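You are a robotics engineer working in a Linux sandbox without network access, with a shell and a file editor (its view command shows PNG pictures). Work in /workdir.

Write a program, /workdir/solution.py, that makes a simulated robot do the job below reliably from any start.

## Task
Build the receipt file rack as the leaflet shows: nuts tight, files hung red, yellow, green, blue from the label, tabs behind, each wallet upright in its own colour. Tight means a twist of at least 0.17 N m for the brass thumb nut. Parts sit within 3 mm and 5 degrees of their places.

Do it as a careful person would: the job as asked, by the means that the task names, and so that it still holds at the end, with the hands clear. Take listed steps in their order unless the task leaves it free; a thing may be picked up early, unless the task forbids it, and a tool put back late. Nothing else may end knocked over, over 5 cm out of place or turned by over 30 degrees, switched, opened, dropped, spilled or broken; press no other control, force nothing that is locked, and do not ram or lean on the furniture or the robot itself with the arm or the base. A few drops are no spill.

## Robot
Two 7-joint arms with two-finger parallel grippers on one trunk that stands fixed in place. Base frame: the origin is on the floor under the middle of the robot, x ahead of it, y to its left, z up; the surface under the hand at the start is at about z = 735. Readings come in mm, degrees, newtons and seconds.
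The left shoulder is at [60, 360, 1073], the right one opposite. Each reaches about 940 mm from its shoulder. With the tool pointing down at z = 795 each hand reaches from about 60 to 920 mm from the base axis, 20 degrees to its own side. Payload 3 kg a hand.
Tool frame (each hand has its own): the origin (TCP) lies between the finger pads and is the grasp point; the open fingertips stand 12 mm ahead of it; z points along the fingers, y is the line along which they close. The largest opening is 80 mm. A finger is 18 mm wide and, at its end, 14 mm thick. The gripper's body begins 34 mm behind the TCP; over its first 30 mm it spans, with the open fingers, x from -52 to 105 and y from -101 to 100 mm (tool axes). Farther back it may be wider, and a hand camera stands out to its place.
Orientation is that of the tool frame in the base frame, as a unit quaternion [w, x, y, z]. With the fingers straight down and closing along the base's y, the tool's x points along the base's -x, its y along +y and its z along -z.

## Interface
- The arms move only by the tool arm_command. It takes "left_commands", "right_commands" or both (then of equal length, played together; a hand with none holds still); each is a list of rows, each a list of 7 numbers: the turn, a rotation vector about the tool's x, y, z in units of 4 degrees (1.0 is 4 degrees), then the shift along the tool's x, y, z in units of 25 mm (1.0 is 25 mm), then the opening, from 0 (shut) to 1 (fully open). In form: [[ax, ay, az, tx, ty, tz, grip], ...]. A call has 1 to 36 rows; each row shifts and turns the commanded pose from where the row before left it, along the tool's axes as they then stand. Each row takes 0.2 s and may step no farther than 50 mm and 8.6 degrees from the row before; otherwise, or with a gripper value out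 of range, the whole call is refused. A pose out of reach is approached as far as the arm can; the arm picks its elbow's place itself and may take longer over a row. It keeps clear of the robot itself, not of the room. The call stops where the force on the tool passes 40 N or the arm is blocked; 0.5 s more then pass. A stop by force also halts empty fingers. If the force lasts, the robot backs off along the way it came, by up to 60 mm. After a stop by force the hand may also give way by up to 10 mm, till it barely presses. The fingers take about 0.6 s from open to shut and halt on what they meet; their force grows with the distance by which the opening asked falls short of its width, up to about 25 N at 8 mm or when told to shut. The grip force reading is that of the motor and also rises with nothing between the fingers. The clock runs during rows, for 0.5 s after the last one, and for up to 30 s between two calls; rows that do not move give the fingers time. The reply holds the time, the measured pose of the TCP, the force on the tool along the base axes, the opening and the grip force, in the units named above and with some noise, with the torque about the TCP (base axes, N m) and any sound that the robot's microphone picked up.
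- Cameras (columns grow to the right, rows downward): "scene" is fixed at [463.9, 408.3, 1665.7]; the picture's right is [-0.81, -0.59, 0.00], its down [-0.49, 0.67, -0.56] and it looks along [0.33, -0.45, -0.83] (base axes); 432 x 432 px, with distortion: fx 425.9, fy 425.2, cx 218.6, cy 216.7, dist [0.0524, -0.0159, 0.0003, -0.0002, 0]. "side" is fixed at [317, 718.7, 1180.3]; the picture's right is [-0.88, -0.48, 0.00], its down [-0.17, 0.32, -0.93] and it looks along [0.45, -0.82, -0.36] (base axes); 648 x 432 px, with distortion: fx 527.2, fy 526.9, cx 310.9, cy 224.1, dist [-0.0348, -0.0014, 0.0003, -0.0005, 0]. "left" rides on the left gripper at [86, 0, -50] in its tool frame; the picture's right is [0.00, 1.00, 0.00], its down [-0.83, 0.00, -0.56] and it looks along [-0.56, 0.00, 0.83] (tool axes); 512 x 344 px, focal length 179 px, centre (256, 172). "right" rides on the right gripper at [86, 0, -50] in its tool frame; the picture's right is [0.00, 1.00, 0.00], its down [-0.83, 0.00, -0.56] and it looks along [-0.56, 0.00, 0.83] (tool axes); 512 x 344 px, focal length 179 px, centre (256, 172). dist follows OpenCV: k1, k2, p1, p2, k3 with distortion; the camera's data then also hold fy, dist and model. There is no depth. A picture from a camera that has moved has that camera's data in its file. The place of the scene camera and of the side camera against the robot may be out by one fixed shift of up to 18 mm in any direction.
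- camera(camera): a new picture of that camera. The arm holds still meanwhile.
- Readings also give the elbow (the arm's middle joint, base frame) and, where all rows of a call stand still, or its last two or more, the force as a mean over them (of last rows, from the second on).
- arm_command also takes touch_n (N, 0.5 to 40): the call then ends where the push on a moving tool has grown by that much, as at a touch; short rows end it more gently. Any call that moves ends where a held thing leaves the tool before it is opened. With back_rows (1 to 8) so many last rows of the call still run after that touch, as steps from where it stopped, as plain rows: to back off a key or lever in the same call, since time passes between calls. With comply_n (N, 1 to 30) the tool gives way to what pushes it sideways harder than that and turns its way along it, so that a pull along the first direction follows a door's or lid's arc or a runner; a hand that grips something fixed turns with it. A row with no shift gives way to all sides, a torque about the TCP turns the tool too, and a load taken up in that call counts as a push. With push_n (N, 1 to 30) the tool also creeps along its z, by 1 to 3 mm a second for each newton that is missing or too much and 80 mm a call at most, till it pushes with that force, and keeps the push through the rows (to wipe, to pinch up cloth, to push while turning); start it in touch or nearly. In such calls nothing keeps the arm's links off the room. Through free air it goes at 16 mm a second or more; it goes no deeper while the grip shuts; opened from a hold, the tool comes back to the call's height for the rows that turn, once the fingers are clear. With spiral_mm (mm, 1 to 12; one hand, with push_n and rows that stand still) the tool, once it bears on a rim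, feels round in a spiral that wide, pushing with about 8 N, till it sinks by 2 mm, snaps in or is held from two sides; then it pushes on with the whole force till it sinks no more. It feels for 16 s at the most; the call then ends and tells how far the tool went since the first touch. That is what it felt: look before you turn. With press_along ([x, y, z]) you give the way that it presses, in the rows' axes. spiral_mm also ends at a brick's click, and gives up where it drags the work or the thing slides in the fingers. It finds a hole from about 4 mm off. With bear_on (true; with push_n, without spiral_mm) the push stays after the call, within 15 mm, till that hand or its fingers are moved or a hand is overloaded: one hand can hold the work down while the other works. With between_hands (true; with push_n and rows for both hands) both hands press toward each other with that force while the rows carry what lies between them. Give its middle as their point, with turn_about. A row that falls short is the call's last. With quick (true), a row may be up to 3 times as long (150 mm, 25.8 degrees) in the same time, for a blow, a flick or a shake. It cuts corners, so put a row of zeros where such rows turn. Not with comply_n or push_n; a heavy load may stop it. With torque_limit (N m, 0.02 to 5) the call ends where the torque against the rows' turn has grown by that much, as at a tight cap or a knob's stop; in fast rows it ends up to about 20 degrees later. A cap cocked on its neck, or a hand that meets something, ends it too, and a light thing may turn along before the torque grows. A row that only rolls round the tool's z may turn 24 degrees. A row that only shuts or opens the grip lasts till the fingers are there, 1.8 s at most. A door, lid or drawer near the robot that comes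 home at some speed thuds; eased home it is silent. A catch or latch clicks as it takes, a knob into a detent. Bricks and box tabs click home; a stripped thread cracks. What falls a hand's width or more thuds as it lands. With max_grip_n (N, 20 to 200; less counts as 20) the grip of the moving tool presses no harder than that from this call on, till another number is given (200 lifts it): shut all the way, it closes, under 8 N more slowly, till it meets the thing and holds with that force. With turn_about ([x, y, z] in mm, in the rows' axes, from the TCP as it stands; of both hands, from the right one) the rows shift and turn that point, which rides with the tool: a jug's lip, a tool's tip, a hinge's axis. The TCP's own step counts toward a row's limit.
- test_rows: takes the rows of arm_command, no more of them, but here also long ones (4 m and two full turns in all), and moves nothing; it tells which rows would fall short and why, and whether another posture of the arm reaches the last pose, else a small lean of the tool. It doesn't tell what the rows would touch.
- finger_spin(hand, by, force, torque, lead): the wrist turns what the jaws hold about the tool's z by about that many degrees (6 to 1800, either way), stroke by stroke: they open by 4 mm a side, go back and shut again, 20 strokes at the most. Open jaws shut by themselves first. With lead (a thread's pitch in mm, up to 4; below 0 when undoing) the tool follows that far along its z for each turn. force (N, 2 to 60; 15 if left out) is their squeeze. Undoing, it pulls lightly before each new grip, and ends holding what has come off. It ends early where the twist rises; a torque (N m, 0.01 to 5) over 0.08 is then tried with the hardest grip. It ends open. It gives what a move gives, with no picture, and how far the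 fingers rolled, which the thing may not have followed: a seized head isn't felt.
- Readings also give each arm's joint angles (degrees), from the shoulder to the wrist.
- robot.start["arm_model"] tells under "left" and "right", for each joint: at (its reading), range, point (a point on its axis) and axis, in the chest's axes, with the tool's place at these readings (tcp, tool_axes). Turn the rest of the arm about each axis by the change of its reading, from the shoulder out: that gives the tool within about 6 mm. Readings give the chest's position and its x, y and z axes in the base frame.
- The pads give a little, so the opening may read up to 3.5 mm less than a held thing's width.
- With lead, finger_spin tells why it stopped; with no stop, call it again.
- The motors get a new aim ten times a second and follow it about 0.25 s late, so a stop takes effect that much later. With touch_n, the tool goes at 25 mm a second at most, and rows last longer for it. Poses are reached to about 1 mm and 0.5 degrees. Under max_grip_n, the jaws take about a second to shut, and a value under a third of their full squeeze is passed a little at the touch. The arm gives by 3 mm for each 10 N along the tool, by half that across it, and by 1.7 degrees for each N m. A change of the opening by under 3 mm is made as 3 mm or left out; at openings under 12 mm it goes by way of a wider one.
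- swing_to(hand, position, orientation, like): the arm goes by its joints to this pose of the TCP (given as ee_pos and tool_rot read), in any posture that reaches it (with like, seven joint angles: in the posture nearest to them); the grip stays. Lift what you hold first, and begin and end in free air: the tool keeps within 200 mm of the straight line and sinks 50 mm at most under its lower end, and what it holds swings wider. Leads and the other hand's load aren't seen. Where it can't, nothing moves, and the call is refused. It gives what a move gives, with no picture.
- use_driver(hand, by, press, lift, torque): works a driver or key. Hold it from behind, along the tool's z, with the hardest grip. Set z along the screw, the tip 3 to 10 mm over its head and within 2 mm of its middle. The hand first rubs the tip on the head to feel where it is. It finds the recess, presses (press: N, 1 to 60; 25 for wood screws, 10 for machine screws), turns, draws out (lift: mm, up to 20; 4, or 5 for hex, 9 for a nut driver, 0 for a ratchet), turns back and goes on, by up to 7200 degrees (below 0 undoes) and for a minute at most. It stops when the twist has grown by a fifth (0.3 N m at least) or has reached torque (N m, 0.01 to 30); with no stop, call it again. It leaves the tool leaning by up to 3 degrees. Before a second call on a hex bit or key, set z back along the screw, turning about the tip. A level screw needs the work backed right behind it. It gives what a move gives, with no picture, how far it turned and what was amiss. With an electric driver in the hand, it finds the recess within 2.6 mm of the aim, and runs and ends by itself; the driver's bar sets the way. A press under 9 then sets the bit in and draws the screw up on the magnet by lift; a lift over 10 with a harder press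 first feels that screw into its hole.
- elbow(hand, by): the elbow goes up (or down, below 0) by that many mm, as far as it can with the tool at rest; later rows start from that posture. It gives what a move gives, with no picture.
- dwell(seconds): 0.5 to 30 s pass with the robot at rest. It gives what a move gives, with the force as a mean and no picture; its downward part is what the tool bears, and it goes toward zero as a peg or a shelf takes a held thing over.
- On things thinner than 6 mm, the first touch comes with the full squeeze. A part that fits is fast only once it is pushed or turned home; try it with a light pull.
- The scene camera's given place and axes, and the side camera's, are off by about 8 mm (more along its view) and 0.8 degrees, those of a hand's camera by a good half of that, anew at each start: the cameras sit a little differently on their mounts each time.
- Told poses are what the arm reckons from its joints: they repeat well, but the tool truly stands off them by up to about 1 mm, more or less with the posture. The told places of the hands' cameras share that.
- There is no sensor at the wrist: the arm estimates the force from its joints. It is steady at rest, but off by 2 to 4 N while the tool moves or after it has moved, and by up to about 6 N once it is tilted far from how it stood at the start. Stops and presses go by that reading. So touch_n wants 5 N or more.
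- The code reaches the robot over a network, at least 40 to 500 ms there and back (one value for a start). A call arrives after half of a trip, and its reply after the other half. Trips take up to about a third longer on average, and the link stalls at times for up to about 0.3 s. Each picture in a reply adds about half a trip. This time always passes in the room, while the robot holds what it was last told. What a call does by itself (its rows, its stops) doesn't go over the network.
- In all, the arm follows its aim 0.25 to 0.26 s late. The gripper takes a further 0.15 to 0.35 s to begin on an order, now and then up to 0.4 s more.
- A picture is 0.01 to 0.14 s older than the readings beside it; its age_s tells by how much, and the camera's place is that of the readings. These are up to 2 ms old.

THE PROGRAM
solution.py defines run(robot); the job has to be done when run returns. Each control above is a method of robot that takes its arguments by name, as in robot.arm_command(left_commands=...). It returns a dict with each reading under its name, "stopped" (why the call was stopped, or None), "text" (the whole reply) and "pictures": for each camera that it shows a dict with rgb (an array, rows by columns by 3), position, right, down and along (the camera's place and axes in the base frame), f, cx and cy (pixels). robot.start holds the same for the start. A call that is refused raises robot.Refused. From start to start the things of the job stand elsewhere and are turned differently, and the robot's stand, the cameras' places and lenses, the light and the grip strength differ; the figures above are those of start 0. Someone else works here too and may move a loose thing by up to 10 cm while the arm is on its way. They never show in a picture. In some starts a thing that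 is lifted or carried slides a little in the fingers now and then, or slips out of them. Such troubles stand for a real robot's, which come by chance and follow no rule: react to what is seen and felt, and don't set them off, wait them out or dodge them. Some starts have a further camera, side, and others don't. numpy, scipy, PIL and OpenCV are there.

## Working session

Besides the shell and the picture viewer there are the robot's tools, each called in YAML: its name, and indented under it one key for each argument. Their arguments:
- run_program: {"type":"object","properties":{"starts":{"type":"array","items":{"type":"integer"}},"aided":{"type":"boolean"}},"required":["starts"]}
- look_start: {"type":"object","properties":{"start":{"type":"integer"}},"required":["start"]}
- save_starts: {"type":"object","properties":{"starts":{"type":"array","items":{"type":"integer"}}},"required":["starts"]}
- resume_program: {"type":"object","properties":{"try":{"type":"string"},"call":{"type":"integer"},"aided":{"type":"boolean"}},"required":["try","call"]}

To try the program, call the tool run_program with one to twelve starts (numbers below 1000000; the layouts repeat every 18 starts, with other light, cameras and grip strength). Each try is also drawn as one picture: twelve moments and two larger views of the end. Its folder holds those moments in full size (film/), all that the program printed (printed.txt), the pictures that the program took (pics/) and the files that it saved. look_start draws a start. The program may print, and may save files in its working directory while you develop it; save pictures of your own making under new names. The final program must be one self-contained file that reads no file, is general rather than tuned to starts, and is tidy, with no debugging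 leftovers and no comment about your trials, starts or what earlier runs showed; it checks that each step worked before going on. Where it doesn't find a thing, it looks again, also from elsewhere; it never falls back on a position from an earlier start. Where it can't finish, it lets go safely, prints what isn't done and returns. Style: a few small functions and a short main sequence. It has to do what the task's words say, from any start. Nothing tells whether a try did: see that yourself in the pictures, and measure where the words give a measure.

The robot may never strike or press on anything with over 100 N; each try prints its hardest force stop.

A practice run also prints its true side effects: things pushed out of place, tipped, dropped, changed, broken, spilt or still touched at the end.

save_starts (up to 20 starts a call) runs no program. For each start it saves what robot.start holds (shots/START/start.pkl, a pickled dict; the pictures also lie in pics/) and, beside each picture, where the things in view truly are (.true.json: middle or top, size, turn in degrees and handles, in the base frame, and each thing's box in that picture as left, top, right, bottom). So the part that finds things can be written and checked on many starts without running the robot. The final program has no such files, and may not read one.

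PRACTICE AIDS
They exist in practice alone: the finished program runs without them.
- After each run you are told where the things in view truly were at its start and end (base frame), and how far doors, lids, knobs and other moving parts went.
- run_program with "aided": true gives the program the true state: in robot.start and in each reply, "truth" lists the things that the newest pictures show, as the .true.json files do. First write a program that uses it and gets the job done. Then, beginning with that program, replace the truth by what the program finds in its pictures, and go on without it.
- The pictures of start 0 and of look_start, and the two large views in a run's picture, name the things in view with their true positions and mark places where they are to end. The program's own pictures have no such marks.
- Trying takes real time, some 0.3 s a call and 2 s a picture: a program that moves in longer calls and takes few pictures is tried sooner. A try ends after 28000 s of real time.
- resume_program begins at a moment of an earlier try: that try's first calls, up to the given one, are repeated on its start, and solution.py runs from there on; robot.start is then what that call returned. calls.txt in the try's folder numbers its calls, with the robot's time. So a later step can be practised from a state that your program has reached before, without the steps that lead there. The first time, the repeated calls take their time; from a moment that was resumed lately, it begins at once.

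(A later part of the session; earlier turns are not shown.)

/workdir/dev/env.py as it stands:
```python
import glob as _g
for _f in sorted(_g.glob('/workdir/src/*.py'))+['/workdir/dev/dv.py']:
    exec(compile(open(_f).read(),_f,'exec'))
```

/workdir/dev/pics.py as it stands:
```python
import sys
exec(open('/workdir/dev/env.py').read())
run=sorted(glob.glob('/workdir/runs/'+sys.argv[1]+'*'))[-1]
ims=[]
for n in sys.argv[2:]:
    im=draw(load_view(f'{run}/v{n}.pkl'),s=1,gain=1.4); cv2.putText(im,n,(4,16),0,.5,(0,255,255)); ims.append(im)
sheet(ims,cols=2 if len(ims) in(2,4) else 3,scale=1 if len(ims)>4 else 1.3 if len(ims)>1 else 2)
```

View /workdir/runs/068_start113/film.png

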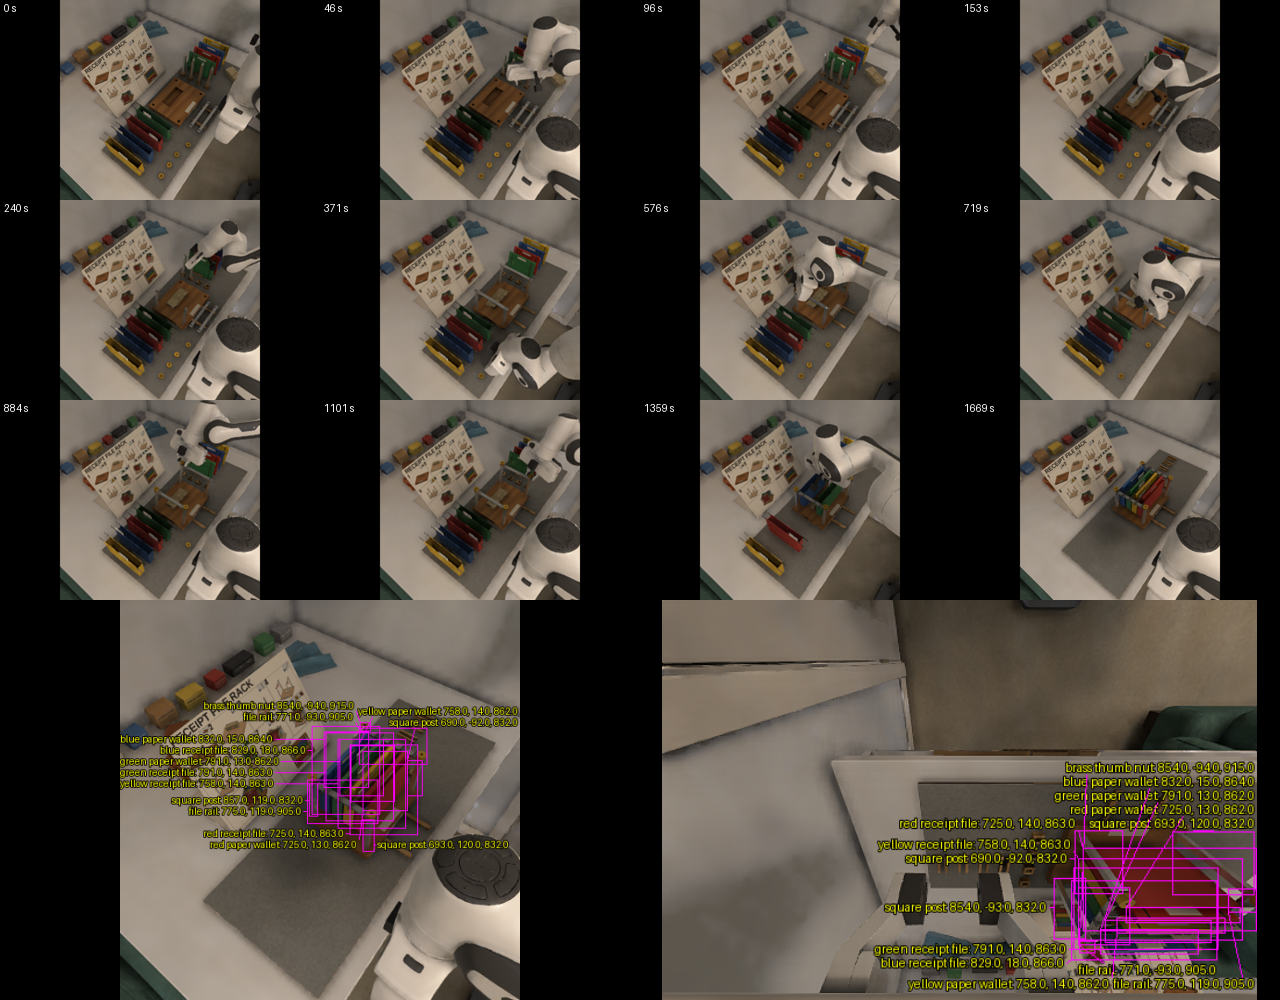

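```bash
cd /workdir; ls runs/068_start113 | grep -v '^v[0-9]\|^ck_' ; cat dev/sum.sh; sed -n '/checkpoint 20/,$p' runs/068_start114/log.txt | cut -c1-230
```

```text
calls.txt
elbow.txt
film
film.png
log.txt
pics
printed.txt
solution.py
#!/bin/bash
# summary of all runs of a batch: dev/sum.sh 036
cd /workdir
for d in runs/$1*; do echo "### $d  $(grep -c checkpoint $d/log.txt) ck; $(grep checkpoint $d/log.txt | tail -1 | sed 's/.*call/call/')"; grep "${4:-LOST\|FAILED\|^\[[0-9]*\] \(the\|checking\|drawing\|finding\|withdrawing\) .*: \|passed its limit\|blocked\|leant\|hunted\|transfer [lr]}" $d/log.txt | sed 's/  */ /g' | cut -c1-${2:-150} | head -${3:-12}; done
[1041] == checkpoint 20 call 1041 t 2031.8
[1043] swing right [ 0.49  0.15 -0.27] 0.2 [0.9, -20.2, 0.5, 144.9, 0.3, 55.4, 1.3]
[1047] locate blue wallet 1047 [ 811.56 -333.45  880.      0.06] 0.99 0.77
[1051]   r 8 touch_n=5 at [ 746.69 -333.85  867.63] err [ 0.15 -0.38 -0.32] [-0.1 -0.2 -0.1] f [-2.6  1.6  0. ] t [-0.23 -0.36  0.28] w 27.8 
[1059] sight blue wallet 1059 [ -2.08   0.3  -22.31  -0.    -1.55   0.56] 0.8
[1062]   r 7 touch_n=5 at [ 825.69  -48.75 1055.03] err [ 0.17 -0.28  0.22] [ 0.2 -0.2  0.1] f [ 0.3  2.  -1.5] t [-0.36  0.05  0.26] w 10.4 
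[1063]   r 7 touch_n=5 at [ 825.09  -48.75 1039.13] err [-0.49 -0.26 18.06] [ 0.  -0.2  0. ] f [ 1.4  1.9 -0.5] t [-0.29  0.25  0.28] w 10.4 row 6 (right hand): TOUCH; the commanded pose now lies on th
[1064]   r 4 touch_n=5 at [ 825.39  -48.35 1038.93] err [-0.12  0.16 17.88] [ 0.2 -0.1  0.1] f [ 0.5  3.9 -1.1] t [-0.42  0.27  0.18] w 10.4 row 2 (right hand): TOUCH; the commanded pose now lies on th
[1064] the blue wallet: a wallet does not go into its file
[1064]   where file_wallet:1376 <- set_wallet:1399 <- attempt:1790
[1064] REPORT left [ 481.  350. 1040.   -0.    0.   -0.] False
[1064] REPORT right [ 825.  -48. 1039.   90.   37.   -1.] 10.8
[1065] TRUTH []
[1067]   r 99 touch_n=5.0 at [ 825.39  -48.25 1038.83] err [  0.01   0.09 294.78] [ 0. -0. -0.] f [ 0.4  3.3 -0.3] t [-0.41  0.16  0.19] w 10.4 row 3 (right hand): TOUCH; the commanded pose now lies on th
[1072] swing right [0.09 0.15 0.23] 0.36 [0.2, -20.3, 1.2, 144.9, 0.2, 55.4, 1.3]
[1083] match blue wallet [1076, 1080, 1083] [ 846.23    7.35  917.38  -76.19   85.08 -119.77] 0.6 0.22 0.29
[1086] filed 1086 1.0
[1087] == checkpoint 21 call 1087 t 2103.4
[1091] locate yellow wallet 1091 [ 811.86 -385.27  880.      0.09] 0.92 0.83
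[1094]   r 8 touch_n=5 at [ 746.69 -385.45  867.03] err [-0.16 -0.08 -0.91] [0.2 0.1 0.1] f [-1.5  1.2  1. ] t [-0.22 -0.22  0.18] w 28.4 
[1102] sight yellow wallet 1102 [ 0.46  0.6   1.24 -0.01  0.6   0.  ] 0.86
[1104]   r 7 touch_n=5 at [ 757.49  -50.15 1033.13] err [ 0.15 -0.09 -0.33] [-0.3  0.2 -0.2] f [ 1.   1.2 -2.1] t [-0.18  0.23  0.17] w 10.8 
[1105]   r 7 touch_n=5 at [757.79 -49.95 998.13] err [ 0.44  0.07 -1.3 ] [-0.2  0.2 -0.1] f [ 0.9  3.1 -1.5] t [-0.55  0.11  0.41] w 10.8 
[1106]   r 7 touch_n=5 at [757.49 -50.15 965.03] err [ 0.14 -0.13 -0.45] [-0.2  0.1 -0.2] f [-0.7  2.9 -1.8] t [-0.34 -0.11  0.23] w 10.8 
[1107]   r 7 touch_n=5 at [757.59 -50.35 930.83] err [ 0.24 -0.23 -0.64] [-0.2  0.1 -0.3] f [-0.4  3.1 -0.1] t [-0.43  0.03  0.15] w 10.8 
[1109] wallet [-0.23  0.32 14.48  0.4   0.16 -0.46]
[1115] filed 1115 1.0
[1116] == checkpoint 22 call 1116 t 2147.4
[1120] swing right [-0.01 -0.15  0.13] 0.26 [0.4, -20.5, 0.9, 145.1, 0.4, 55.1, 0.9]
[1121] == checkpoint end call 1121 t 2155.9
```

```bash
cd /workdir; cat runs/068_start114/printed.txt | cut -c1-200 | head; python3 dev/pics.py 068_start114 1059 1076 1080 1083 1086 1102; sed -n '/checkpoint 17/,/checkpoint 18/p' runs/068_start114/log.txt | cut -c1-200
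```

```text
the far left post: the post slipped out of the fingers
the near right nut: the nut cannot be made out in the fingers
the red file: the red file slipped out of the fingers
the blue wallet: a wallet does not go into its file
[886] == checkpoint 17 call 886 t 1748.7
[889] base 889 [773.51  14.56 765.98  -0.46] 1.0
[893] locate red file 893 [796.24 289.33 869.     0.39] 0.83 0.7
[896]   l 9 touch_n=5 at [782.8  275.5  861.13] err [1.43 0.25 0.17] [ 0.1 -0.2 -0.3] f [0.5 1.6 1.4] t [-0.41  0.18 -0.01] w 12.7 
[899] LOST red file [796.84 289.12 975.81   0.12   0.21   0.1 ] 0.0 after 2.6 [ -0.8  -0.4 106.7]
[899]   l 8  at [781.9  275.1  967.73] err [  0.55  -0.19 -96.22] [ 0.1 -0.2 -0.3] f [0.6 0.4 0.2] t [-0.17  0.23 -0.06] w 0.0 row 4 (left hand): the held thing left the tool; the command
[899] the red file: the red file slipped out of the fingers
[899]   where send:169 <- _logged:1887 <- glide:182 <- take_file:1271 <- set_file:1338 <- attempt:1790
[899] REPORT left [782. 275. 968.   0.  10.   0.] False
[899] REPORT right [ 480. -349. 1040.   -0.    0.   -0.] False
[900] TRUTH []
[903] swing left [-0.2  -0.2   0.13] 0.26 [0.8, -20.0, 0.6, 144.7, 0.2, 55.3, 1.0]
[913] match red file [907, 910, 913] [753.   212.65 759.32 178.81  -0.19  89.44] 0.89 0.71 0.9
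[913] flips [ -378.59  -304.52 -1251.44  -148.7 ]
[913] hunted red file [751.71 150.17 758.71  -1.19   0.19  90.56] 90.56
[915] swing left [-0.3  -0.1   0.83] 0.28 [-0.3, -20.2, 1.7, 144.8, 0.6, 55.2, 1.2]
[916] test 6 every row is in reach
[916] slide left [791.9  258.21 787.4    0.    -0.     0.  ] [-165.17   44.26    0.  ]
[919]   l 21 touch_n=5 at [791.8  257.8  786.23] err [-0.11 -0.41 10.79] [-0.4 -0.1 -0.2] f [1.5 0.8 2. ] t [-0.2   0.24 -0.08] w 0.0 row 18 (left hand): TOUCH; the commanded pose now lies on th
[920]   l 4 push_n=7 at [791.9  257.7  786.03] err [ 0.   -0.51 -0.2 ] [-0.4 -0.1 -0.2] f [-0.8  0.9  6.9] t [-0.14  0.29 -0.06] w 0.0 
[922]   l 46 push_n=7 at [627.3  302.   786.03] err [ 0.59 -0.43 -0.01] [-0.4 -0.2 -0.2] f [2.8 0.5 5.6] t [-0.28  0.1  -0.03] w 0.0 
[932] match red file [926, 929, 932] [590.68 255.42 757.59  -0.24   0.75  89.85] 0.98 0.97 0.84
[932] flips [-1546.87  -230.47  -437.21  -355.71]
[932] hunted red file [590.41 192.92 757.75  -0.24   0.75  89.85] 89.85
[935] swing left [0.   0.3  0.33] 0.28 [2.2, -20.1, -0.9, 144.7, -0.3, 55.3, 1.7]
[936] test 18 every row is in reach
[936] transfer left [534.62 180.2  771.06 -45.25   0.63  90.42] [583.44 237.76 882.    70.09  45.     0.  ] [-55.56  14.    13.  ] 946.06
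[939]   l 12 touch_n=5.0 at [534.6  180.9  770.33] err [ 0.01  0.68 -0.68] [-0.   0.1 -0.1] f [-0.9  0.2  0.7] t [-0.26 -0.1   0.21] w 14.1 
[943]   l 27 touch_n=5 at [583.7  237.9  881.63] err [0.21 0.16 7.65] [ 0.3 -0.2 -0.2] f [ 1.1 -0.2 -0.3] t [-0.02  0.19  0.13] w 1.7 row 25 (left hand): TOUCH; the commanded pose now lies on th
[944]   l 4 touch_n=5 at [584.2  238.   881.33] err [0.71 0.28 7.34] [ 0.2 -0.2 -0.2] f [ 0.1 -0.4  0.9] t [-0.01  0.03 -0.03] w 1.7 row 3 (left hand): TOUCH; the commanded pose now lies on the
[948] swing left [-0.4   0.2   0.13] 0.0 [1.1, -20.1, 0.2, 144.8, 0.1, 55.3, 1.3]
[957] match red file [951, 954, 957] [616.34 286.64 803.95  70.15   0.45  -0.2 ] 0.9 0.89 0.71
[957] flips [-1581.16  -473.47  -658.39  -177.1 ]
[957] hunted red file [615.96 286.25 866.45  70.15   0.45  -0.2 ] 0.5
[960] base 960 [773.58  14.46 765.98  -0.55] 1.0
[964] locate red file 964 [617.38 285.51 866.45  71.28] 0.88 0.61
[967]   l 9 touch_n=5 at [626.4  266.4  858.83] err [ 0.58 -0.41  0.38] [-0.1  0.1  0.1] f [0.7 0.3 2.5] t [-0.2   0.27  0.19] w 12.7 
[973] sight red file 973 [-1.32  1.81  0.64 -0.11 -0.19 -0.41] 0.72
[975]   l 15 touch_n=5 at [707.5   28.4  986.13] err [ 0.51 -0.29 -0.08] [ 0.1 -0.  -0.2] f [1.3 1.1 0.2] t [-0.11  0.18 -0.08] w 1.7 
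[976]   l 15 touch_n=5 at [707.4   28.9  916.43] err [0.43 0.13 0.23] [ 0.1 -0.  -0.2] f [1.1 0.4 1.6] t [-0.17  0.17  0.  ] w 1.7 
[978]   l 9 touch_n=5 at [707.7   28.7  904.93] err [ 0.72 -0.05  4.78] [-0.  -0.6 -0.2] f [0.9 1.1 1.5] t [-0.05  0.21 -0.11] w 1.7 row 9 (left hand): TOUCH; the commanded pose now lies on the
[978] hang [-50.4   -0.11 147.88 -90.28  -0.05   0.55]
[983] file 983 [-52.08   0.25 149.   -90.04   0.05   0.14] 0.94 0.61
[984] == checkpoint 18 call 984 t 1940.5
```

View /workdir/v/a.png

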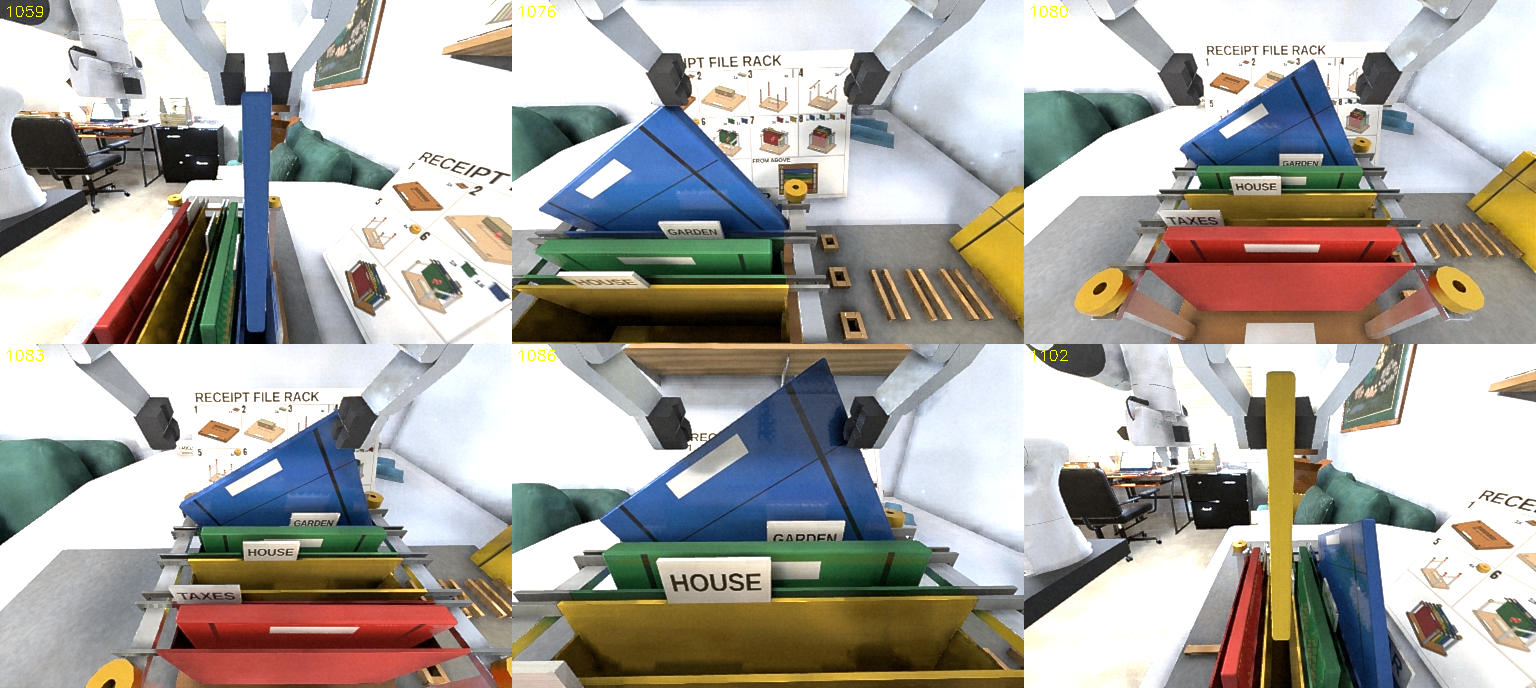

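```bash
cd /workdir; sed -n '/checkpoint 14/,$p' runs/068_start115/log.txt | head -64| cut -c1-200; echo; grep -h "sight .* wallet" runs/06[28]*/log.txt | awk '{gsub(/[\[\]]/," "); if ($8<-3||$8>3||$10>2||$10<-2) print}' | cut -c1-120; grep -h "sight .* wallet" runs/06[28]*/log.txt | wc -l
```

```text
[651] == checkpoint 14 call 651 t 1203.6
[653] swing right [ 0.25 -0.16 -0.08] 0.28 [0.3, -19.7, 0.9, 144.5, 0.4, 55.1, 0.7]
[656] base 656 [772.14  14.09 766.01   0.15] 1.0
[660] locate blue file 660 [793.33 354.09 869.     0.45] 0.87 0.67
[663]   l 9 touch_n=5 at [848.3  368.7  881.45] err [-0.53  0.13 -0.57] [ 0.   0.3 -0.1] f [-0.3 -0.4  0.3] t [0.45 0.   0.12] w 12.8 
[669] sight blue file 669 [ 4.51  0.41 -0.15  0.1  -0.08  0.09] 1.0
[671]   l 15 touch_n=5 at [ 739.9   -37.3  1007.45] err [-0.86 -0.31 -0.79] [ 0.1  0.2 -0.1] f [-1.1  0.  -2.5] t [ 0.11 -0.18 -0.02] w 1.6 
[672]   l 15 touch_n=5 at [740.7  -37.   937.65] err [-0.09  0.09 -0.52] [ 0.   0.1 -0.1] f [ 0.5 -0.4 -0.3] t [0.13 0.1  0.39] w 1.6 
[674]   l 8 touch_n=5 at [740.2  -37.3  931.95] err [-0.57 -0.21  9.73] [-0.2  0.  -0.2] f [-0.2 -0.5  0.2] t [ 0.17 -0.02  0.15] w 1.6 row 7 (left hand): TOUCH; the commanded pose now lies on the
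[674] hang [-45.4   -0.26 152.54 -90.22   0.23   0.02]
[679] file 679 [-45.18   2.37 148.99 -90.35   0.19   0.1 ] 0.93 0.58
[682]   l 9 touch_n=5 at [740.6   31.   907.25] err [-0.42 -0.25  0.32] [ 0.   0.1 -0. ] f [0.4 0.5 0.4] t [ 0.11 -0.01  0.05] w 9.6 
[686]   l 8 touch_n=5 at [740.1   28.6  907.15] err [-1.   -0.43  6.11] [-0.2  0.1  0.1] f [0.2 0.  0.1] t [0.23 0.16 0.1 ] w 1.6 row 8 (left hand): TOUCH; the commanded pose now lies on the
[686] hang [-45.97  -0.41 149.21 -89.92   0.14  -0.1 ]
[691] file 691 [-45.71  -0.28 148.99 -89.67   0.13   0.1 ] 0.91 0.61
[693]   l 27 touch_n=8 at [793.1   13.9  913.55] err [-1.04 -0.26 -0.49] [-0.1  0.1  0. ] f [-0.3 -1.5 -0.7] t [0.08 0.22 0.14] w 79.7 
[697] file 697 [ 50.46  -1.46 149.   -89.88   0.12  -0.09] 0.93 0.58
[698] == checkpoint 15 call 698 t 1281.2
[701] base 701 [771.71  14.24 766.     0.12] 1.0
[705] locate green file 705 [793.29 222.15 869.     0.25] 0.85 0.69
[708]   l 9 touch_n=5 at [803.6  235.9  881.75] err [-0.64 -0.27 -0.22] [-0.2  0.   0. ] f [-0.5 -0.2 -0.5] t [0.09 0.05 0.14] w 13.4 
[714] sight green file 714 [-0.02  0.58 -0.26  0.16 -0.23  0.36] 0.95
[716]   l 15 touch_n=5 at [ 739.1     2.6  1008.15] err [-1.1  -0.56 -0.07] [ 0.2  0.  -0.1] f [ 0.5  0.2 -1. ] t [0.09 0.09 0.19] w 1.6 
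[717]   l 15 touch_n=5 at [739.8    2.5  937.95] err [-0.44 -0.64 -0.26] [ 0.2  0.  -0.1] f [ 0.8 -1.1 -1.2] t [0.15 0.13 0.07] w 1.6 
[719]   l 8 touch_n=5 at [739.9    2.5  928.45] err [-0.34 -0.62  6.18] [-0.   0.1 -0.1] f [-0.8  0.3  0.6] t [ 0.24  0.12 -0.12] w 1.6 row 7 (left hand): TOUCH; the commanded pose now lies on the
[719] hang [-45.29  -0.61 149.26 -90.17  -0.01  -0.11]
[724] file 724 [-45.58  -2.15 148.99 -90.17   0.12  -0.05] 0.9 0.58
[727]   l 9 touch_n=5 at [739.6   26.9  906.75] err [-0.55 -0.02 -0.17] [ 0.  -0.  -0.1] f [-0.4 -0.1 -0.8] t [ 0.13 -0.1   0.11] w 9.3 
[731]   l 8 touch_n=5 at [740.2   28.6  906.75] err [-0.47 -0.55  5.71] [-0.1  0.  -0.4] f [ 0.4 -0.8  0.5] t [0.19 0.01 0.21] w 1.6 row 8 (left hand): TOUCH; the commanded pose now lies on the
[731] hang [-45.57  -0.48 148.76 -90.36   0.06   0.02]
[736] file 736 [-45.23  -0.33 149.   -89.98  -0.07   0.08] 0.93 0.56
[738]   l 19 touch_n=8 at [759.    14.2  913.65] err [-0.72 -0.05 -0.3 ] [ 0.  -0.1 -0.1] f [-1.1 -0.8  0.8] t [ 0.06 -0.13  0.1 ] w 80.0 
[742] file 742 [ 17.31  -1.7  149.   -90.33   0.19  -0.13] 0.92 0.66
[743] == checkpoint 16 call 743 t 1349.0
[746] base 746 [771.67  13.96 766.    -0.06] 1.0
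[750] locate yellow file 750 [793.5  419.65 869.     0.27] 0.82 0.63
[753]   l 9 touch_n=5 at [778.1  433.4  861.15] err [-0.31 -0.17  0.12] [-0.2  0.  -0.1] f [-0.6 -0.4  0.5] t [0.18 0.1  0.21] w 13.1 
[759] sight yellow file 759 [ 0.58  0.06 -1.27 -0.12 -0.24  0.07] 0.83
[761]   l 15 touch_n=5 at [739.8   29.1  988.05] err [-0.73 -0.48 -0.1 ] [-0.1  0.2 -0. ] f [ 0.5 -0.1 -0.7] t [ 0.24 -0.1   0.03] w 1.6 
[762]   l 14 touch_n=5 at [740.2   29.2  918.05] err [-0.33 -0.37 -0.1 ] [-0.1  0.2 -0. ] f [-0.7 -0.3 -0.8] t [ 0.16 -0.01  0.16] w 1.6 
[764]   l 8 touch_n=5 at [740.1   29.1  907.65] err [-0.51 -0.44  5.45] [-0.   0.1  0. ] f [-0.1 -1.3 -0.3] t [ 0.39 -0.15  0.25] w 1.6 row 8 (left hand): TOUCH; the commanded pose now lies on the
[764] hang [-45.47  -0.47 148.48 -89.99  -0.02  -0.09]
[769] file 769 [-45.33  -0.74 148.99 -89.68   0.07  -0.11] 0.92 0.68
[771]   l 10 touch_n=8 at [725.4   13.9  913.75] err [-0.28 -0.09 -0.26] [0.1 0.3 0.1] f [ 0.1 -0.2 -0.8] t [0.14 0.1  0.01] w 79.7 
[775] file 775 [-17.22  -0.57 148.99 -89.99   0.17  -0.06] 0.93 0.72
[776] == checkpoint 17 call 776 t 1396.8
[779] base 779 [771.69  14.28 766.    -0.04] 1.0
[783] locate red file 783 [794.78 287.74 869.     0.24] 0.89 0.72
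[786]   l 9 touch_n=5 at [779.5  273.2  861.75] err [-0.3  -0.51  0.77] [ 0.2  0.1 -0.2] f [-0.5 -0.1  0.8] t [0.13 0.09 0.11] w 13.1 
[792] sight red file 792 [ -4.88   1.48 -12.62   0.71  -2.91  -0.69] 0.54
[794]   l 15 touch_n=5 at [ 705.5    24.8  1011.65] err [ 0.16 -0.08 12.76] [ 0.2 -0.2  0.2] f [ 3.  -1.  -1.4] t [ 0.25 -0.46 -0.08] w 1.9 row 14 (left hand): TOUCH; the commanded pose now lies on th
[795]   l 3 touch_n=5 at [ 706.1    24.7  1001.05] err [ 0.84 -0.12  2.11] [ 0.1 -0.5  0.2] f [ 4.1 -0.8  1.8] t [ 0.39 -0.34  0.01] w 2.2 
[796]   l 15 touch_n=5 at [707.2   25.2  981.85] err [ 1.95  0.33 53.  ] [-0.2 -0.5  0.3] f [ 5.3  0.  -1.3] t [ 0.42 -0.22  0.12] w 2.6 row 7 (left hand): TOUCH; the commanded pose now lies on the
[797]   l 11 touch_n=5 at [707.    25.1  981.45] err [ 1.66  0.29 52.54] [-0.3 -0.7  0.3] f [ 5.5  0.5 -0.1] t [ 0.02 -0.28  0.14] w 2.6 row 2 (left hand): TOUCH; the commanded pose now lies on the
[797] the red file: a file does not go in between the rails
[797]   where hang_file:1294 <- set_file:1339 <- attempt:1790
[797] REPORT left [707.  25. 981. -91.  13.   1.] 1.6
[797] REPORT right [ 480. -350. 1040.    0.   -0.    0.] False
[798] TRUTH []
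[799] test 3 every row is in reach
[802]   l 27 touch_n=5 at [595.6  288.2  881.45] err [ 0.26 -0.27 16.53] [0.2 0.1 0. ] f [-1.  -0.4  0.4] t [ 0.33 -0.14 -0.04] w 1.0 row 21 (left hand): TOUCH; the commanded pose now lies on th
[803]   l 9 touch_n=5 at [595.8  288.   881.05] err [ 0.42 -0.51 16.12] [0.2 0.1 0. ] f [-1.  -1.3  0.4] t [ 0.33 -0.16  0.18] w 1.0 row 3 (left hand): TOUCH; the commanded pose now lies on the
[808] swing left [ 0.2  -0.7   0.15] 0.23 [0.7, -19.9, 0.7, 144.7, 0.6, 55.2, 1.0]
[818] match red file [812, 815, 818] [615.12 277.69 803.68 -70.17   0.06   0.91] 0.97 0.97 0.83

 869  sight red wallet 869    5.04  -0.73 -19.88   0.03  -3.12   0.03  0.86
 966  sight yellow wallet 966  -0.26  0.39  2.39 -0.01  2.62 -0.16  0.7
 1059  sight blue wallet 1059   -2.08   0.3  -22.31  -0.    -1.55   0.56  0.8
 1089  sight green wallet 1089   -1.71   0.02 -20.49  -0.    -0.62  -0.11  0.78
 913  sight red wallet 913    4.44  -0.26 -26.81   0.02  -7.    -0.03  0.89
 788  sight green wallet 788   0.21 -0.98 -3.06  0.04 -0.78  0.21  0.78
90
```

```bash
cd /workdir; python3 dev/pics.py 068_start115 786 792 812 815 818; ls runs/068_start115/scene*; sed -n '/^\[818\]/,$p' runs/068_start115/log.txt | grep -v "REPORT\|TRUTH\|swing\|where\|test " | head -40| cut -c1-170
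```

```text
runs/068_start115/scene1011.png
runs/068_start115/scene1031.png
runs/068_start115/scene1064.png
runs/068_start115/scene1156.png
runs/068_start115/scene1195.png
runs/068_start115/scene1209.png
runs/068_start115/scene1230.png
runs/068_start115/scene1254.png
runs/068_start115/scene1278.png
runs/068_start115/scene1301.png
runs/068_start115/scene1316.png
runs/068_start115/scene1354.png
runs/068_start115/scene542.png
runs/068_start115/scene798.png
runs/068_start115/scene821.png
runs/068_start115/scene853.png
runs/068_start115/scene892.png
runs/068_start115/scene932.png
runs/068_start115/scene971.png
[818] match red file [812, 815, 818] [615.12 277.69 803.68 -70.17   0.06   0.91] 0.97 0.97 0.83
[818] flips [-969.45 -388.71  -13.97 -982.27]
[818] hunted red file [ 616.07  277.96  741.19  -70.17    0.06 -179.09] 179.09
[832] match red file [826, 829, 832] [ 614.95  277.82  805.13  -70.11   -0.08 -179.03] 0.97 0.95 0.79
[832] flips [ -944.11   -23.9   -410.95 -1188.16]
[832] hunted red file [613.99 277.37 867.62 -70.11  -0.08   0.97] 0.97
[835] base 835 [771.76  14.59 766.     0.36] 0.88
[839] locate red file 839 [615.87 279.04 867.62 -70.81] 0.95 0.74
[843]   l 9 touch_n=5 at [597.4  288.6  859.75] err [-0.27 -0.01  0.1 ] [ 0.1 -0.1 -0. ] f [ 1.1 -0.5  0.3] t [0.08 0.23 0.13] w 13.1 
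[849] sight red file 849 [-0.09  1.27  1.21  0.11  0.06 -0.25] 0.71
[851]   l 15 touch_n=5 at [ 704.6    28.9  1052.15] err [-0.9  -0.25 66.42] [-0.   0.3 -0. ] f [0.6 0.4 0. ] t [0.18 0.1  0.03] w 1.6 row 3 (left hand): TOUCH; the comman
[852]   l 14 touch_n=5 at [ 705.1    28.9  1051.95] err [-0.38 -0.22 66.2 ] [ 0.1  0.2 -0.2] f [0.6 0.1 1. ] t [0.1  0.   0.13] w 1.6 row 3 (left hand): TOUCH; the comman
[852] the red file: a file does not go in between the rails
[856]   l 27 touch_n=5 at [594.7  292.8  859.45] err [0.71 0.09 7.74] [-0.   0.2 -0. ] f [0.7 0.  1. ] t [0.22 0.09 0.33] w 1.6 row 26 (left hand): TOUCH; the commanded p
[857]   l 4 touch_n=5 at [594.3  293.1  859.25] err [0.22 0.42 7.51] [-0.   0.2 -0. ] f [ 0.3  0.8 -0.2] t [0.14 0.28 0.13] w 1.6 row 3 (left hand): TOUCH; the commanded 
[872] match red file [866, 869, 872] [612.76 283.51 805.62 -70.18   0.07   0.64] 0.94 0.91 0.86
[872] flips [-1041.5   -218.27  -156.9   -932.91]
[872] hunted red file [612.08 283.35 868.12 -70.18   0.07   0.64] 0.65
[875] base 875 [771.68  14.17 766.     0.03] 0.88
[879] locate red file 879 [614.05 283.68 868.12 -69.77] 0.94 0.75
[882]   l 9 touch_n=5 at [595.7  293.   859.75] err [-0.06  0.04 -0.39] [-0.3 -0.1  0.3] f [ 0.1 -0.8  0.9] t [0.24 0.07 0.11] w 12.8 
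[888] sight red file 888 [-0.3   0.93  1.23  0.23 -0.77 -1.31] 0.65
[890]   l 15 touch_n=5 at [ 706.7    29.3  1051.95] err [ 0.67  0.48 66.71] [-0.2  0.4  0.1] f [ 0.7 -0.9  1.6] t [0.07 0.07 0.21] w 1.6 row 3 (left hand): TOUCH; the com
[891]   l 14 touch_n=5 at [ 706.8    29.3  1051.85] err [ 0.8   0.49 66.6 ] [-0.1  0.2 -0. ] f [0.4 0.3 0.7] t [0.15 0.17 0.13] w 1.6 row 2 (left hand): TOUCH; the comman
[891] the red file: a file does not go in between the rails
[895]   l 27 touch_n=5 at [594.4  291.7  859.75] err [-0.26 -0.84  8.55] [-0.1 -0.   0.2] f [ 0.1 -0.6  0.7] t [0.24 0.05 0.21] w 1.6 row 24 (left hand): TOUCH; the comma
[896]   l 5 touch_n=5 at [594.6  291.7  859.65] err [-0.06 -0.9   8.45] [-0.1  0.   0.2] f [ 0.5 -0.6  0.8] t [0.35 0.14 0.18] w 1.6 row 3 (left hand): TOUCH; the command
[911] match red file [905, 908, 911] [616.45 282.13 804.22 -69.52   0.05   0.38] 0.97 0.97 0.71
[911] flips [-1284.65  -497.49   -25.03  -990.84]
[911] hunted red file [616.05 282.04 866.72 -69.52   0.05   0.38] 0.38
[914] base 914 [771.67  14.03 766.    -0.05] 0.85
[918] locate red file 918 [617.38 283.59 866.72 -70.24] 0.96 0.72
[921]   l 9 touch_n=5 at [599.7  292.6  858.35] err [ 0.56 -0.35 -0.32] [ 0.1 -0.1  0.3] f [-0.3 -0.6 -0.3] t [ 0.28 -0.12  0.09] w 13.1 
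[927] sight red file 927 [-0.59  0.68 -0.21  0.43 -0.22 -0.77] 0.71
[930]   l 15 touch_n=5 at [ 706.6    28.5  1049.95] err [ 0.43 -0.05 62.98] [ 0.3  0.  -0.1] f [ 0.2  0.4 -0.8] t [ 0.26 -0.1   0.14] w 1.6 row 4 (left hand): TOUCH; the 
[931]   l 13 touch_n=5 at [ 706.7    28.4  1049.95] err [ 0.45 -0.15 63.01] [ 0.3  0.  -0.1] f [ 0.3 -1.   0.2] t [ 0.39 -0.17  0.08] w 1.6 row 2 (left hand): TOUCH; the 
[931] the red file: a file does not go in between the rails
[935]   l 27 touch_n=5 at [595.5  292.5  858.05] err [ 0.61 -0.04  5.08] [-0.2 -0.1 -0.4] f [0.4 0.2 1.8] t [0.22 0.13 0.11] w 1.6 row 26 (left hand): TOUCH; the commande
[936]   l 3 touch_n=5 at [595.6  292.4  858.05] err [ 0.75 -0.12  5.08] [-0.3 -0.2 -0.4] f [-0.5 -0.4  0.9] t [0.09 0.04 0.14] w 1.6 row 3 (left hand): TOUCH; the command
[951] match red file [945, 948, 951] [616.39 281.   804.15 -70.63   0.3    0.28] 0.9 0.86 0.67Traceback (most recent call last):
  File "/workdir/dev/pics.py", line 6, in <module>
    im=draw(load_view(f'{run}/v{n}.pkl'),s=1,gain=1.4); cv2.putText(im,n,(4,16),0,.5,(0,255,255)); ims.append(im)
            ~~~~~~~~~^^^^^^^^^^^^^^^^^^^
  File "/workdir/dev/dv.py", line 5, in load_view
    d=pickle.load(open(f,'rb'))
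                  ~~~~^^^^^^^^
FileNotFoundError: [Errno 2] No such file or directory: '/workdir/runs/068_start115/v786.pkl'
```

```bash
cd /workdir; python3 dev/pics.py 068_start115 775 792 812 835 849 888
```

```text
(no output)
```

View /workdir/v/a.png

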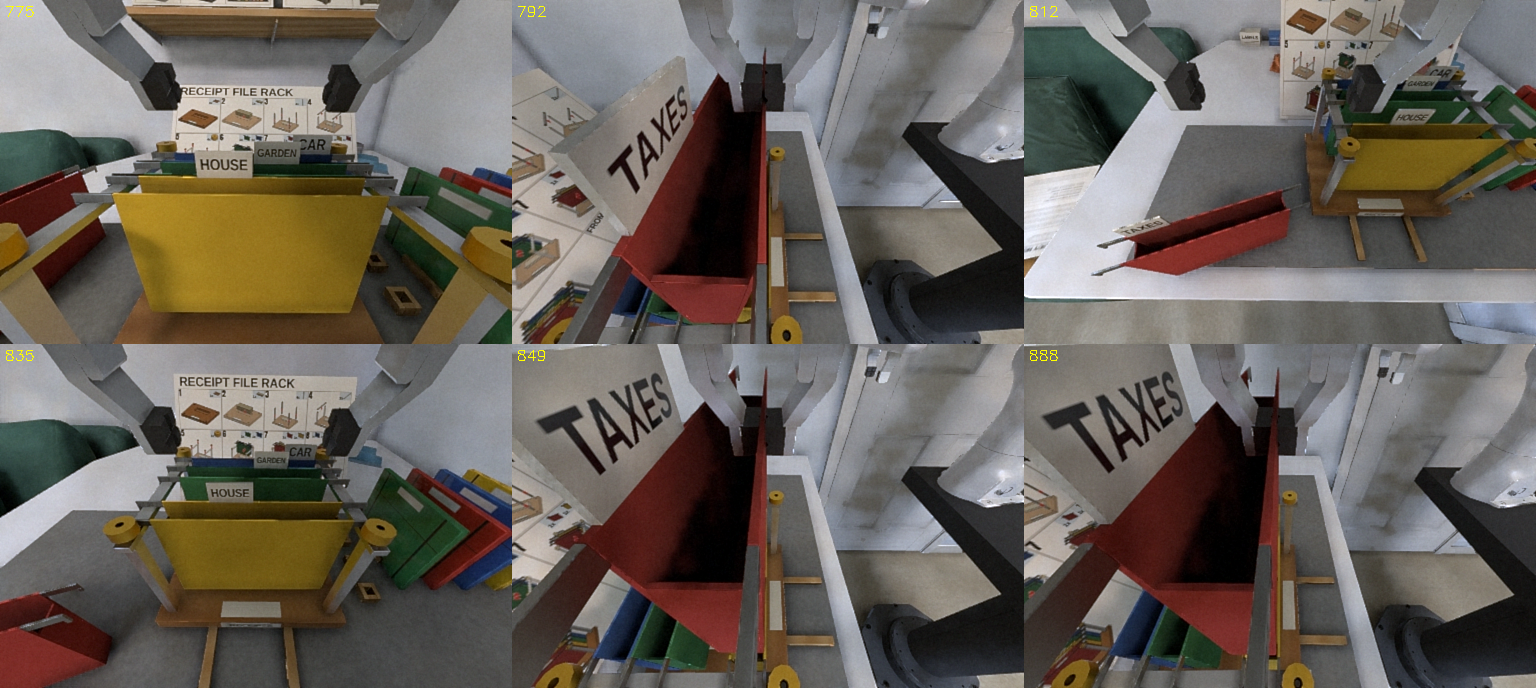

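```bash
cd /workdir; grep -h "sight .* file" runs/0[5-6]*/log.txt | awk '{gsub(/[\[\]]/," "); if ($8<-4||$8>4||$10>2||$10<-2) print}' | cut -c1-120;  for r in 116 121 122; do echo "## $r"; grep -B9 -A12 -m1 "grip closed" runs/068_start$r/log.txt | grep -v "REPORT\|swing" | cut -c1-190; done
```

```text
 834  sight green file 834    2.01   0.53 -13.06  -0.    -0.03   0.09  0.9
 792  sight red file 792   -4.88   1.48 -12.62   0.71  -2.91  -0.69  0.54
 794  sight green file 794  -0.06 -1.61 -4.28 -0.05 -0.22 -2.86  1.0
## 116
[570] base 570 [772.84  62.85 765.95  -0.16] 1.0
[574] locate nut 574 [630.17 256.26 758.    -0.11] 0.99 0.68
[577] locate nut 577 [630.54 256.15 758.    -0.11] 1.0 0.91
[579]   l 5 touch_n=5 at [630.4  256.4  760.19] err [-0.12  0.28 -0.25] [-0.1  0.1 -0.3] f [-0.5 -1.5  0.4] t [-0.11 -0.05 -0.02] w 28.4 
[583]   l 5 touch_n=5.0 at [609.5   65.2  760.19] err [-0.73  0.07  2.73] [ 0.3 -0.1 -0.1] f [-0.1  1.   0.5] t [-0.16  0.05 -0.14] w 21.6 row 5 (left hand): TOUCH; the commanded pose now li
[590] locate nut 590 [609.74  66.21 757.69   0.08] 1.0 0.82
[593] locate nut 593 [610.32  65.97 757.69   0.03] 1.0 0.95
[595]   r 4 touch_n=5 at [609.55  66.22 760.67] err [-0.8   0.21  0.47] [0.2 0.  0.2] f [-2.  -1.4  1. ] t [ 0.13 -0.08  0.07] w 29.2 
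[596] the near right nut: the grip closed to 0.0 mm on a part of 22 mm
[596]   where shut:238 <- grasp:654 <- take_nut:1093 <- fetch_nut:1110 <- set_nut:1222 <- attempt:1790
[597] TRUTH []
[610] match nut [604, 607, 610] [639.59  60.49 754.24   7.43  -0.65   0.2 ] 1.0 1.0 0.65
[621] match nut [615, 618, 621, 604, 607, 610] [639.72  60.24 752.74 -17.06   1.98   0.29] 0.98 0.98 0.75
[621] flips [0.01 0.01 3.49 3.49]
[621] hunted nut [639.54  60.27 757.98  -2.05   1.99  -0.23] 2.0
[626] base 626 [772.5   63.05 765.95  -0.05] 1.0
## 121
[265] base 265 [772.97 -37.75 765.98   0.03] 1.0
[267]   l 8 touch_n=5 at [772.7   68.6  908.68] err [ 0.14 -0.2  -0.22] [0.  0.1 0.1] f [ 1.7 -0.6  0.2] t [-0.02  0.35  0.19] w 12.9 
[268]   l 4 push_n=10 at [773.4   68.2  907.88] err [ 0.84 -0.6  -1.02] [-0.1 -0.1  0.1] f [ 0.6 -1.2 10.1] t [0.18 0.4  0.14] w 12.9 
[268] rail rest -0.09
[271] == checkpoint 10 call 271 t 391.4
[275] base 275 [772.86 -37.8  765.98   0.01] 1.0
[279] locate nut 279 [619.73 164.46 758.    -0.59] 0.98 0.73
[282] locate nut 282 [619.55 164.24 758.    -0.57] 1.0 0.91
[285]   l 5 touch_n=5 at [620.   165.   760.98] err [0.49 0.77 0.47] [ 0.3 -0.1  0. ] f [ 1.9 -0.7  1.2] t [-0.01  0.17  0.17] w 28.5 
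[286] the far left nut: the grip closed to 0.0 mm on a part of 22 mm
[286]   where shut:238 <- grasp:654 <- take_nut:1093 <- fetch_nut:1104 <- set_nut:1222 <- attempt:1790
[287] TRUTH []
[300] match nut [294, 297, 300] [636.93  69.48 753.75  22.64   0.14  -0.16] 1.0 1.0 0.66
[309] match nut [303, 306, 309, 294, 297, 300] [636.59  69.69 753.05  31.2    0.57  -1.01] 0.99 0.99 0.84
[309] flips [0.3 0.3 3.8 3.8]
[309] hunted nut [636.5   69.75 758.3    1.2    1.    -0.59] 1.16
[312] base 312 [773.04 -37.77 765.97   0.03] 1.0
[316] locate nut 316 [636.73  69.33 758.3   -0.  ] 0.98 0.8
[319] locate nut 319 [636.27  69.53 758.3   -0.02] 1.0 0.93
## 122
[540] twist 0.21
[543] twist 0.03
[546] twist 0.23
[548] == checkpoint 13 call 548 t 1043.0
[553] base 553 [771.81  12.72 765.94  -0.01] 1.0
[557] locate nut 557 [629.85 378.19 758.     0.12] 0.96 0.77
[560] locate nut 560 [630.39 378.44 758.     0.1 ] 1.0 0.98
[562]   l 4 touch_n=5 at [630.2  378.7  760.25] err [-0.18  0.29 -0.23] [-0.1  0.1 -0. ] f [-1.6 -0.2 -1. ] t [-0.06 -0.08  0.13] w 29.4 
[563] the near right nut: the grip closed to 0.0 mm on a part of 22 mm
[563]   where shut:238 <- grasp:654 <- take_nut:1093 <- fetch_nut:1104 <- set_nut:1222 <- attempt:1790
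[564] TRUTH []
[577] match nut [571, 574, 577] [680.35 367.21 753.07 -23.25  -0.35  -0.9 ] 0.95 0.94 0.9
[586] match nut [580, 583, 586, 571, 574, 577] [680.35 367.02 752.91 -21.42   0.2    0.46] 0.97 0.96 0.94
[586] flips [0.16 0.16 3.66 3.66]
[586] hunted nut [680.32 366.99 758.16  -6.42   0.31   0.4 ] 0.5
[588] the near right nut: the nut lies where the hands cannot get at it
[588]   where slide:1703 <- recover:1744 <- attempt:1789
```

```bash
cd /workdir; for r in 112 113 114 116 117 118 119 120 121 123; do echo -n "$r: "; awk '/\] base [0-9]/{gsub(/[\[\]]/," "); b=$4} /\] file [0-9]/{gsub(/[\[\]]/," "); l=sprintf("%.1f,%.1f(%.2f)",$4,$5,$NF); n++} /checkpoint (15|16|17|18) /{printf "%s x%d | ",l,n; n=0} /checkpoint 18 /{print "base",b}' runs/068_start$r/log.txt; done; grep -h "calibrate" runs/068_start11[23]/log.txt runs/068_start12[01]/log.txt; sed -n '/checkpoint 21/,$p' runs/068_start121/log.txt | cut -c1-170
```

```text
112: 52.9,-1.4(0.65) x3 | 18.6,-0.6(0.68) x2 | -16.6,0.7(0.71) x2 | -51.7,-0.6(0.59) x1 | base 773.5
113: 53.2,5.0(0.44) x2 | 17.6,1.0(0.73) x4 | -16.2,0.8(0.66) x2 | -49.5,0.2(0.64) x1 | base 775.58
114: 52.4,-1.1(0.68) x3 | 18.1,0.4(0.59) x2 | -16.2,-0.8(0.72) x2 | -52.1,0.2(0.61) x1 | base 773.58
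116: 51.2,0.3(0.69) x3 | 17.8,1.8(0.60) x2 | -16.2,1.6(0.75) x2 | -51.9,0.4(0.59) x1 | base 772.97
117: 52.0,-0.5(0.57) x3 | 17.5,-0.4(0.61) x2 | -16.4,-0.5(0.77) x2 | -51.0,-0.7(0.69) x1 | base 772.44
118: 51.6,0.3(0.61) x2 | 16.1,0.3(0.63) x2 | -17.9,0.0(0.69) x2 | -51.3,0.1(0.58) x2 | base 772.27
119: 51.5,2.0(0.65) x2 | 17.2,1.2(0.75) x2 | -16.3,-0.1(0.64) x2 | -50.8,-0.1(0.63) x1 | base 773.14
120: 50.6,-0.4(0.68) x2 | 15.9,1.6(0.58) x2 | -18.1,-1.0(0.76) x2 | -51.3,-0.5(0.63) x1 | base 771.24
121: 51.4,1.2(0.71) x2 | 17.9,0.7(0.62) x2 | -15.7,-0.0(0.75) x2 | -51.8,0.3(0.58) x1 | base 773.87
123: 50.8,-0.5(0.76) x2 | 17.2,0.9(0.58) x2 | -17.2,-1.6(0.75) x2 | -49.7,-0.6(0.70) x1 | base 772.57
[22] calibrate [-0.84  0.51 -2.26 -0.1   0.23  0.25 -2.98 -2.67  0.38  0.1 ] 0.99
[45] calibrate [-3.39 -1.93 -0.63 -0.04 -0.31 -0.22 -0.95  0.1   0.41 -0.01] 0.98
[23] calibrate [-0.25 -0.08  1.34  0.15  0.14  0.52 -7.72 -1.65  0.35 -0.97] 0.99
[47] calibrate [ 3.31 -4.89 -4.77 -0.12 -0.11  0.04 -1.27  0.45  0.54  0.03] 0.99
[22] calibrate [ 2.08  0.99  8.72 -0.33  0.17 -0.28  2.38  4.07  0.19  0.39] 0.98
[45] calibrate [ 1.26 -3.17  9.26 -0.38  0.07  0.28  0.15 -0.85  0.6  -0.13] 0.99
[22] calibrate [ 1.4  -1.38 -0.22 -0.47 -0.03 -0.49  0.1   1.78  0.42  0.3 ] 0.99
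[45] calibrate [ 6.63  0.51  3.15 -0.01 -0.   -0.23 -0.27  0.44  0.29 -0.04] 0.99
[960] == checkpoint 21 call 960 t 1770.5
[964] locate yellow wallet 964 [ 811.69 -437.29  880.     -0.  ] 0.89 0.84
[968]   r 8 touch_n=5 at [ 745.97 -436.64  867.41] err [-0.67  0.6  -0.59] [ 0.   0.3 -0.1] f [-1.6  0.1 -2.1] t [0.11 0.06 0.12] w 27.8 
[975] sight yellow wallet 975 [ 0.25 -0.45 -0.13  0.09 -0.11  0.31] 0.78
[978]   r 7 touch_n=5 at [ 756.97 -100.54 1033.31] err [-0.27  0.67 -0.53] [ 0.2 -0.   0. ] f [-3.   1.7 -3.4] t [-0.18 -0.1   0.21] w 10.8 
[979]   r 7 touch_n=5 at [ 756.87 -100.44  999.41] err [-0.44  0.75 -0.34] [ 0.2 -0.2 -0. ] f [-1.6  3.6 -4.5] t [-0.09  0.02  0.22] w 10.8 
[980]   r 7 touch_n=5 at [ 757.37 -100.34  965.11] err [ 0.09  0.83 -0.54] [ 0.2 -0.   0. ] f [-1.6  2.3 -5.3] t [-0.09  0.09  0.28] w 10.8 
[981]   r 7 touch_n=5 at [ 756.87 -100.24  931.41] err [-0.38  0.86 -0.06] [ 0.2 -0.2 -0. ] f [-0.7  3.5 -4.2] t [-0.01  0.15  0.2 ] w 10.8 
[983] wallet [-0.02 -0.62 13.65 -0.05  0.19 -0.13]
[989] filed 989 1.0
[990] == checkpoint 22 call 990 t 1815.6
[994] swing right [-0.23 -0.24  0.21] 0.11 [0.9, -20.1, 0.4, 144.7, 0.3, 55.3, 1.1]
[995] == checkpoint end call 995 t 1825.0
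```

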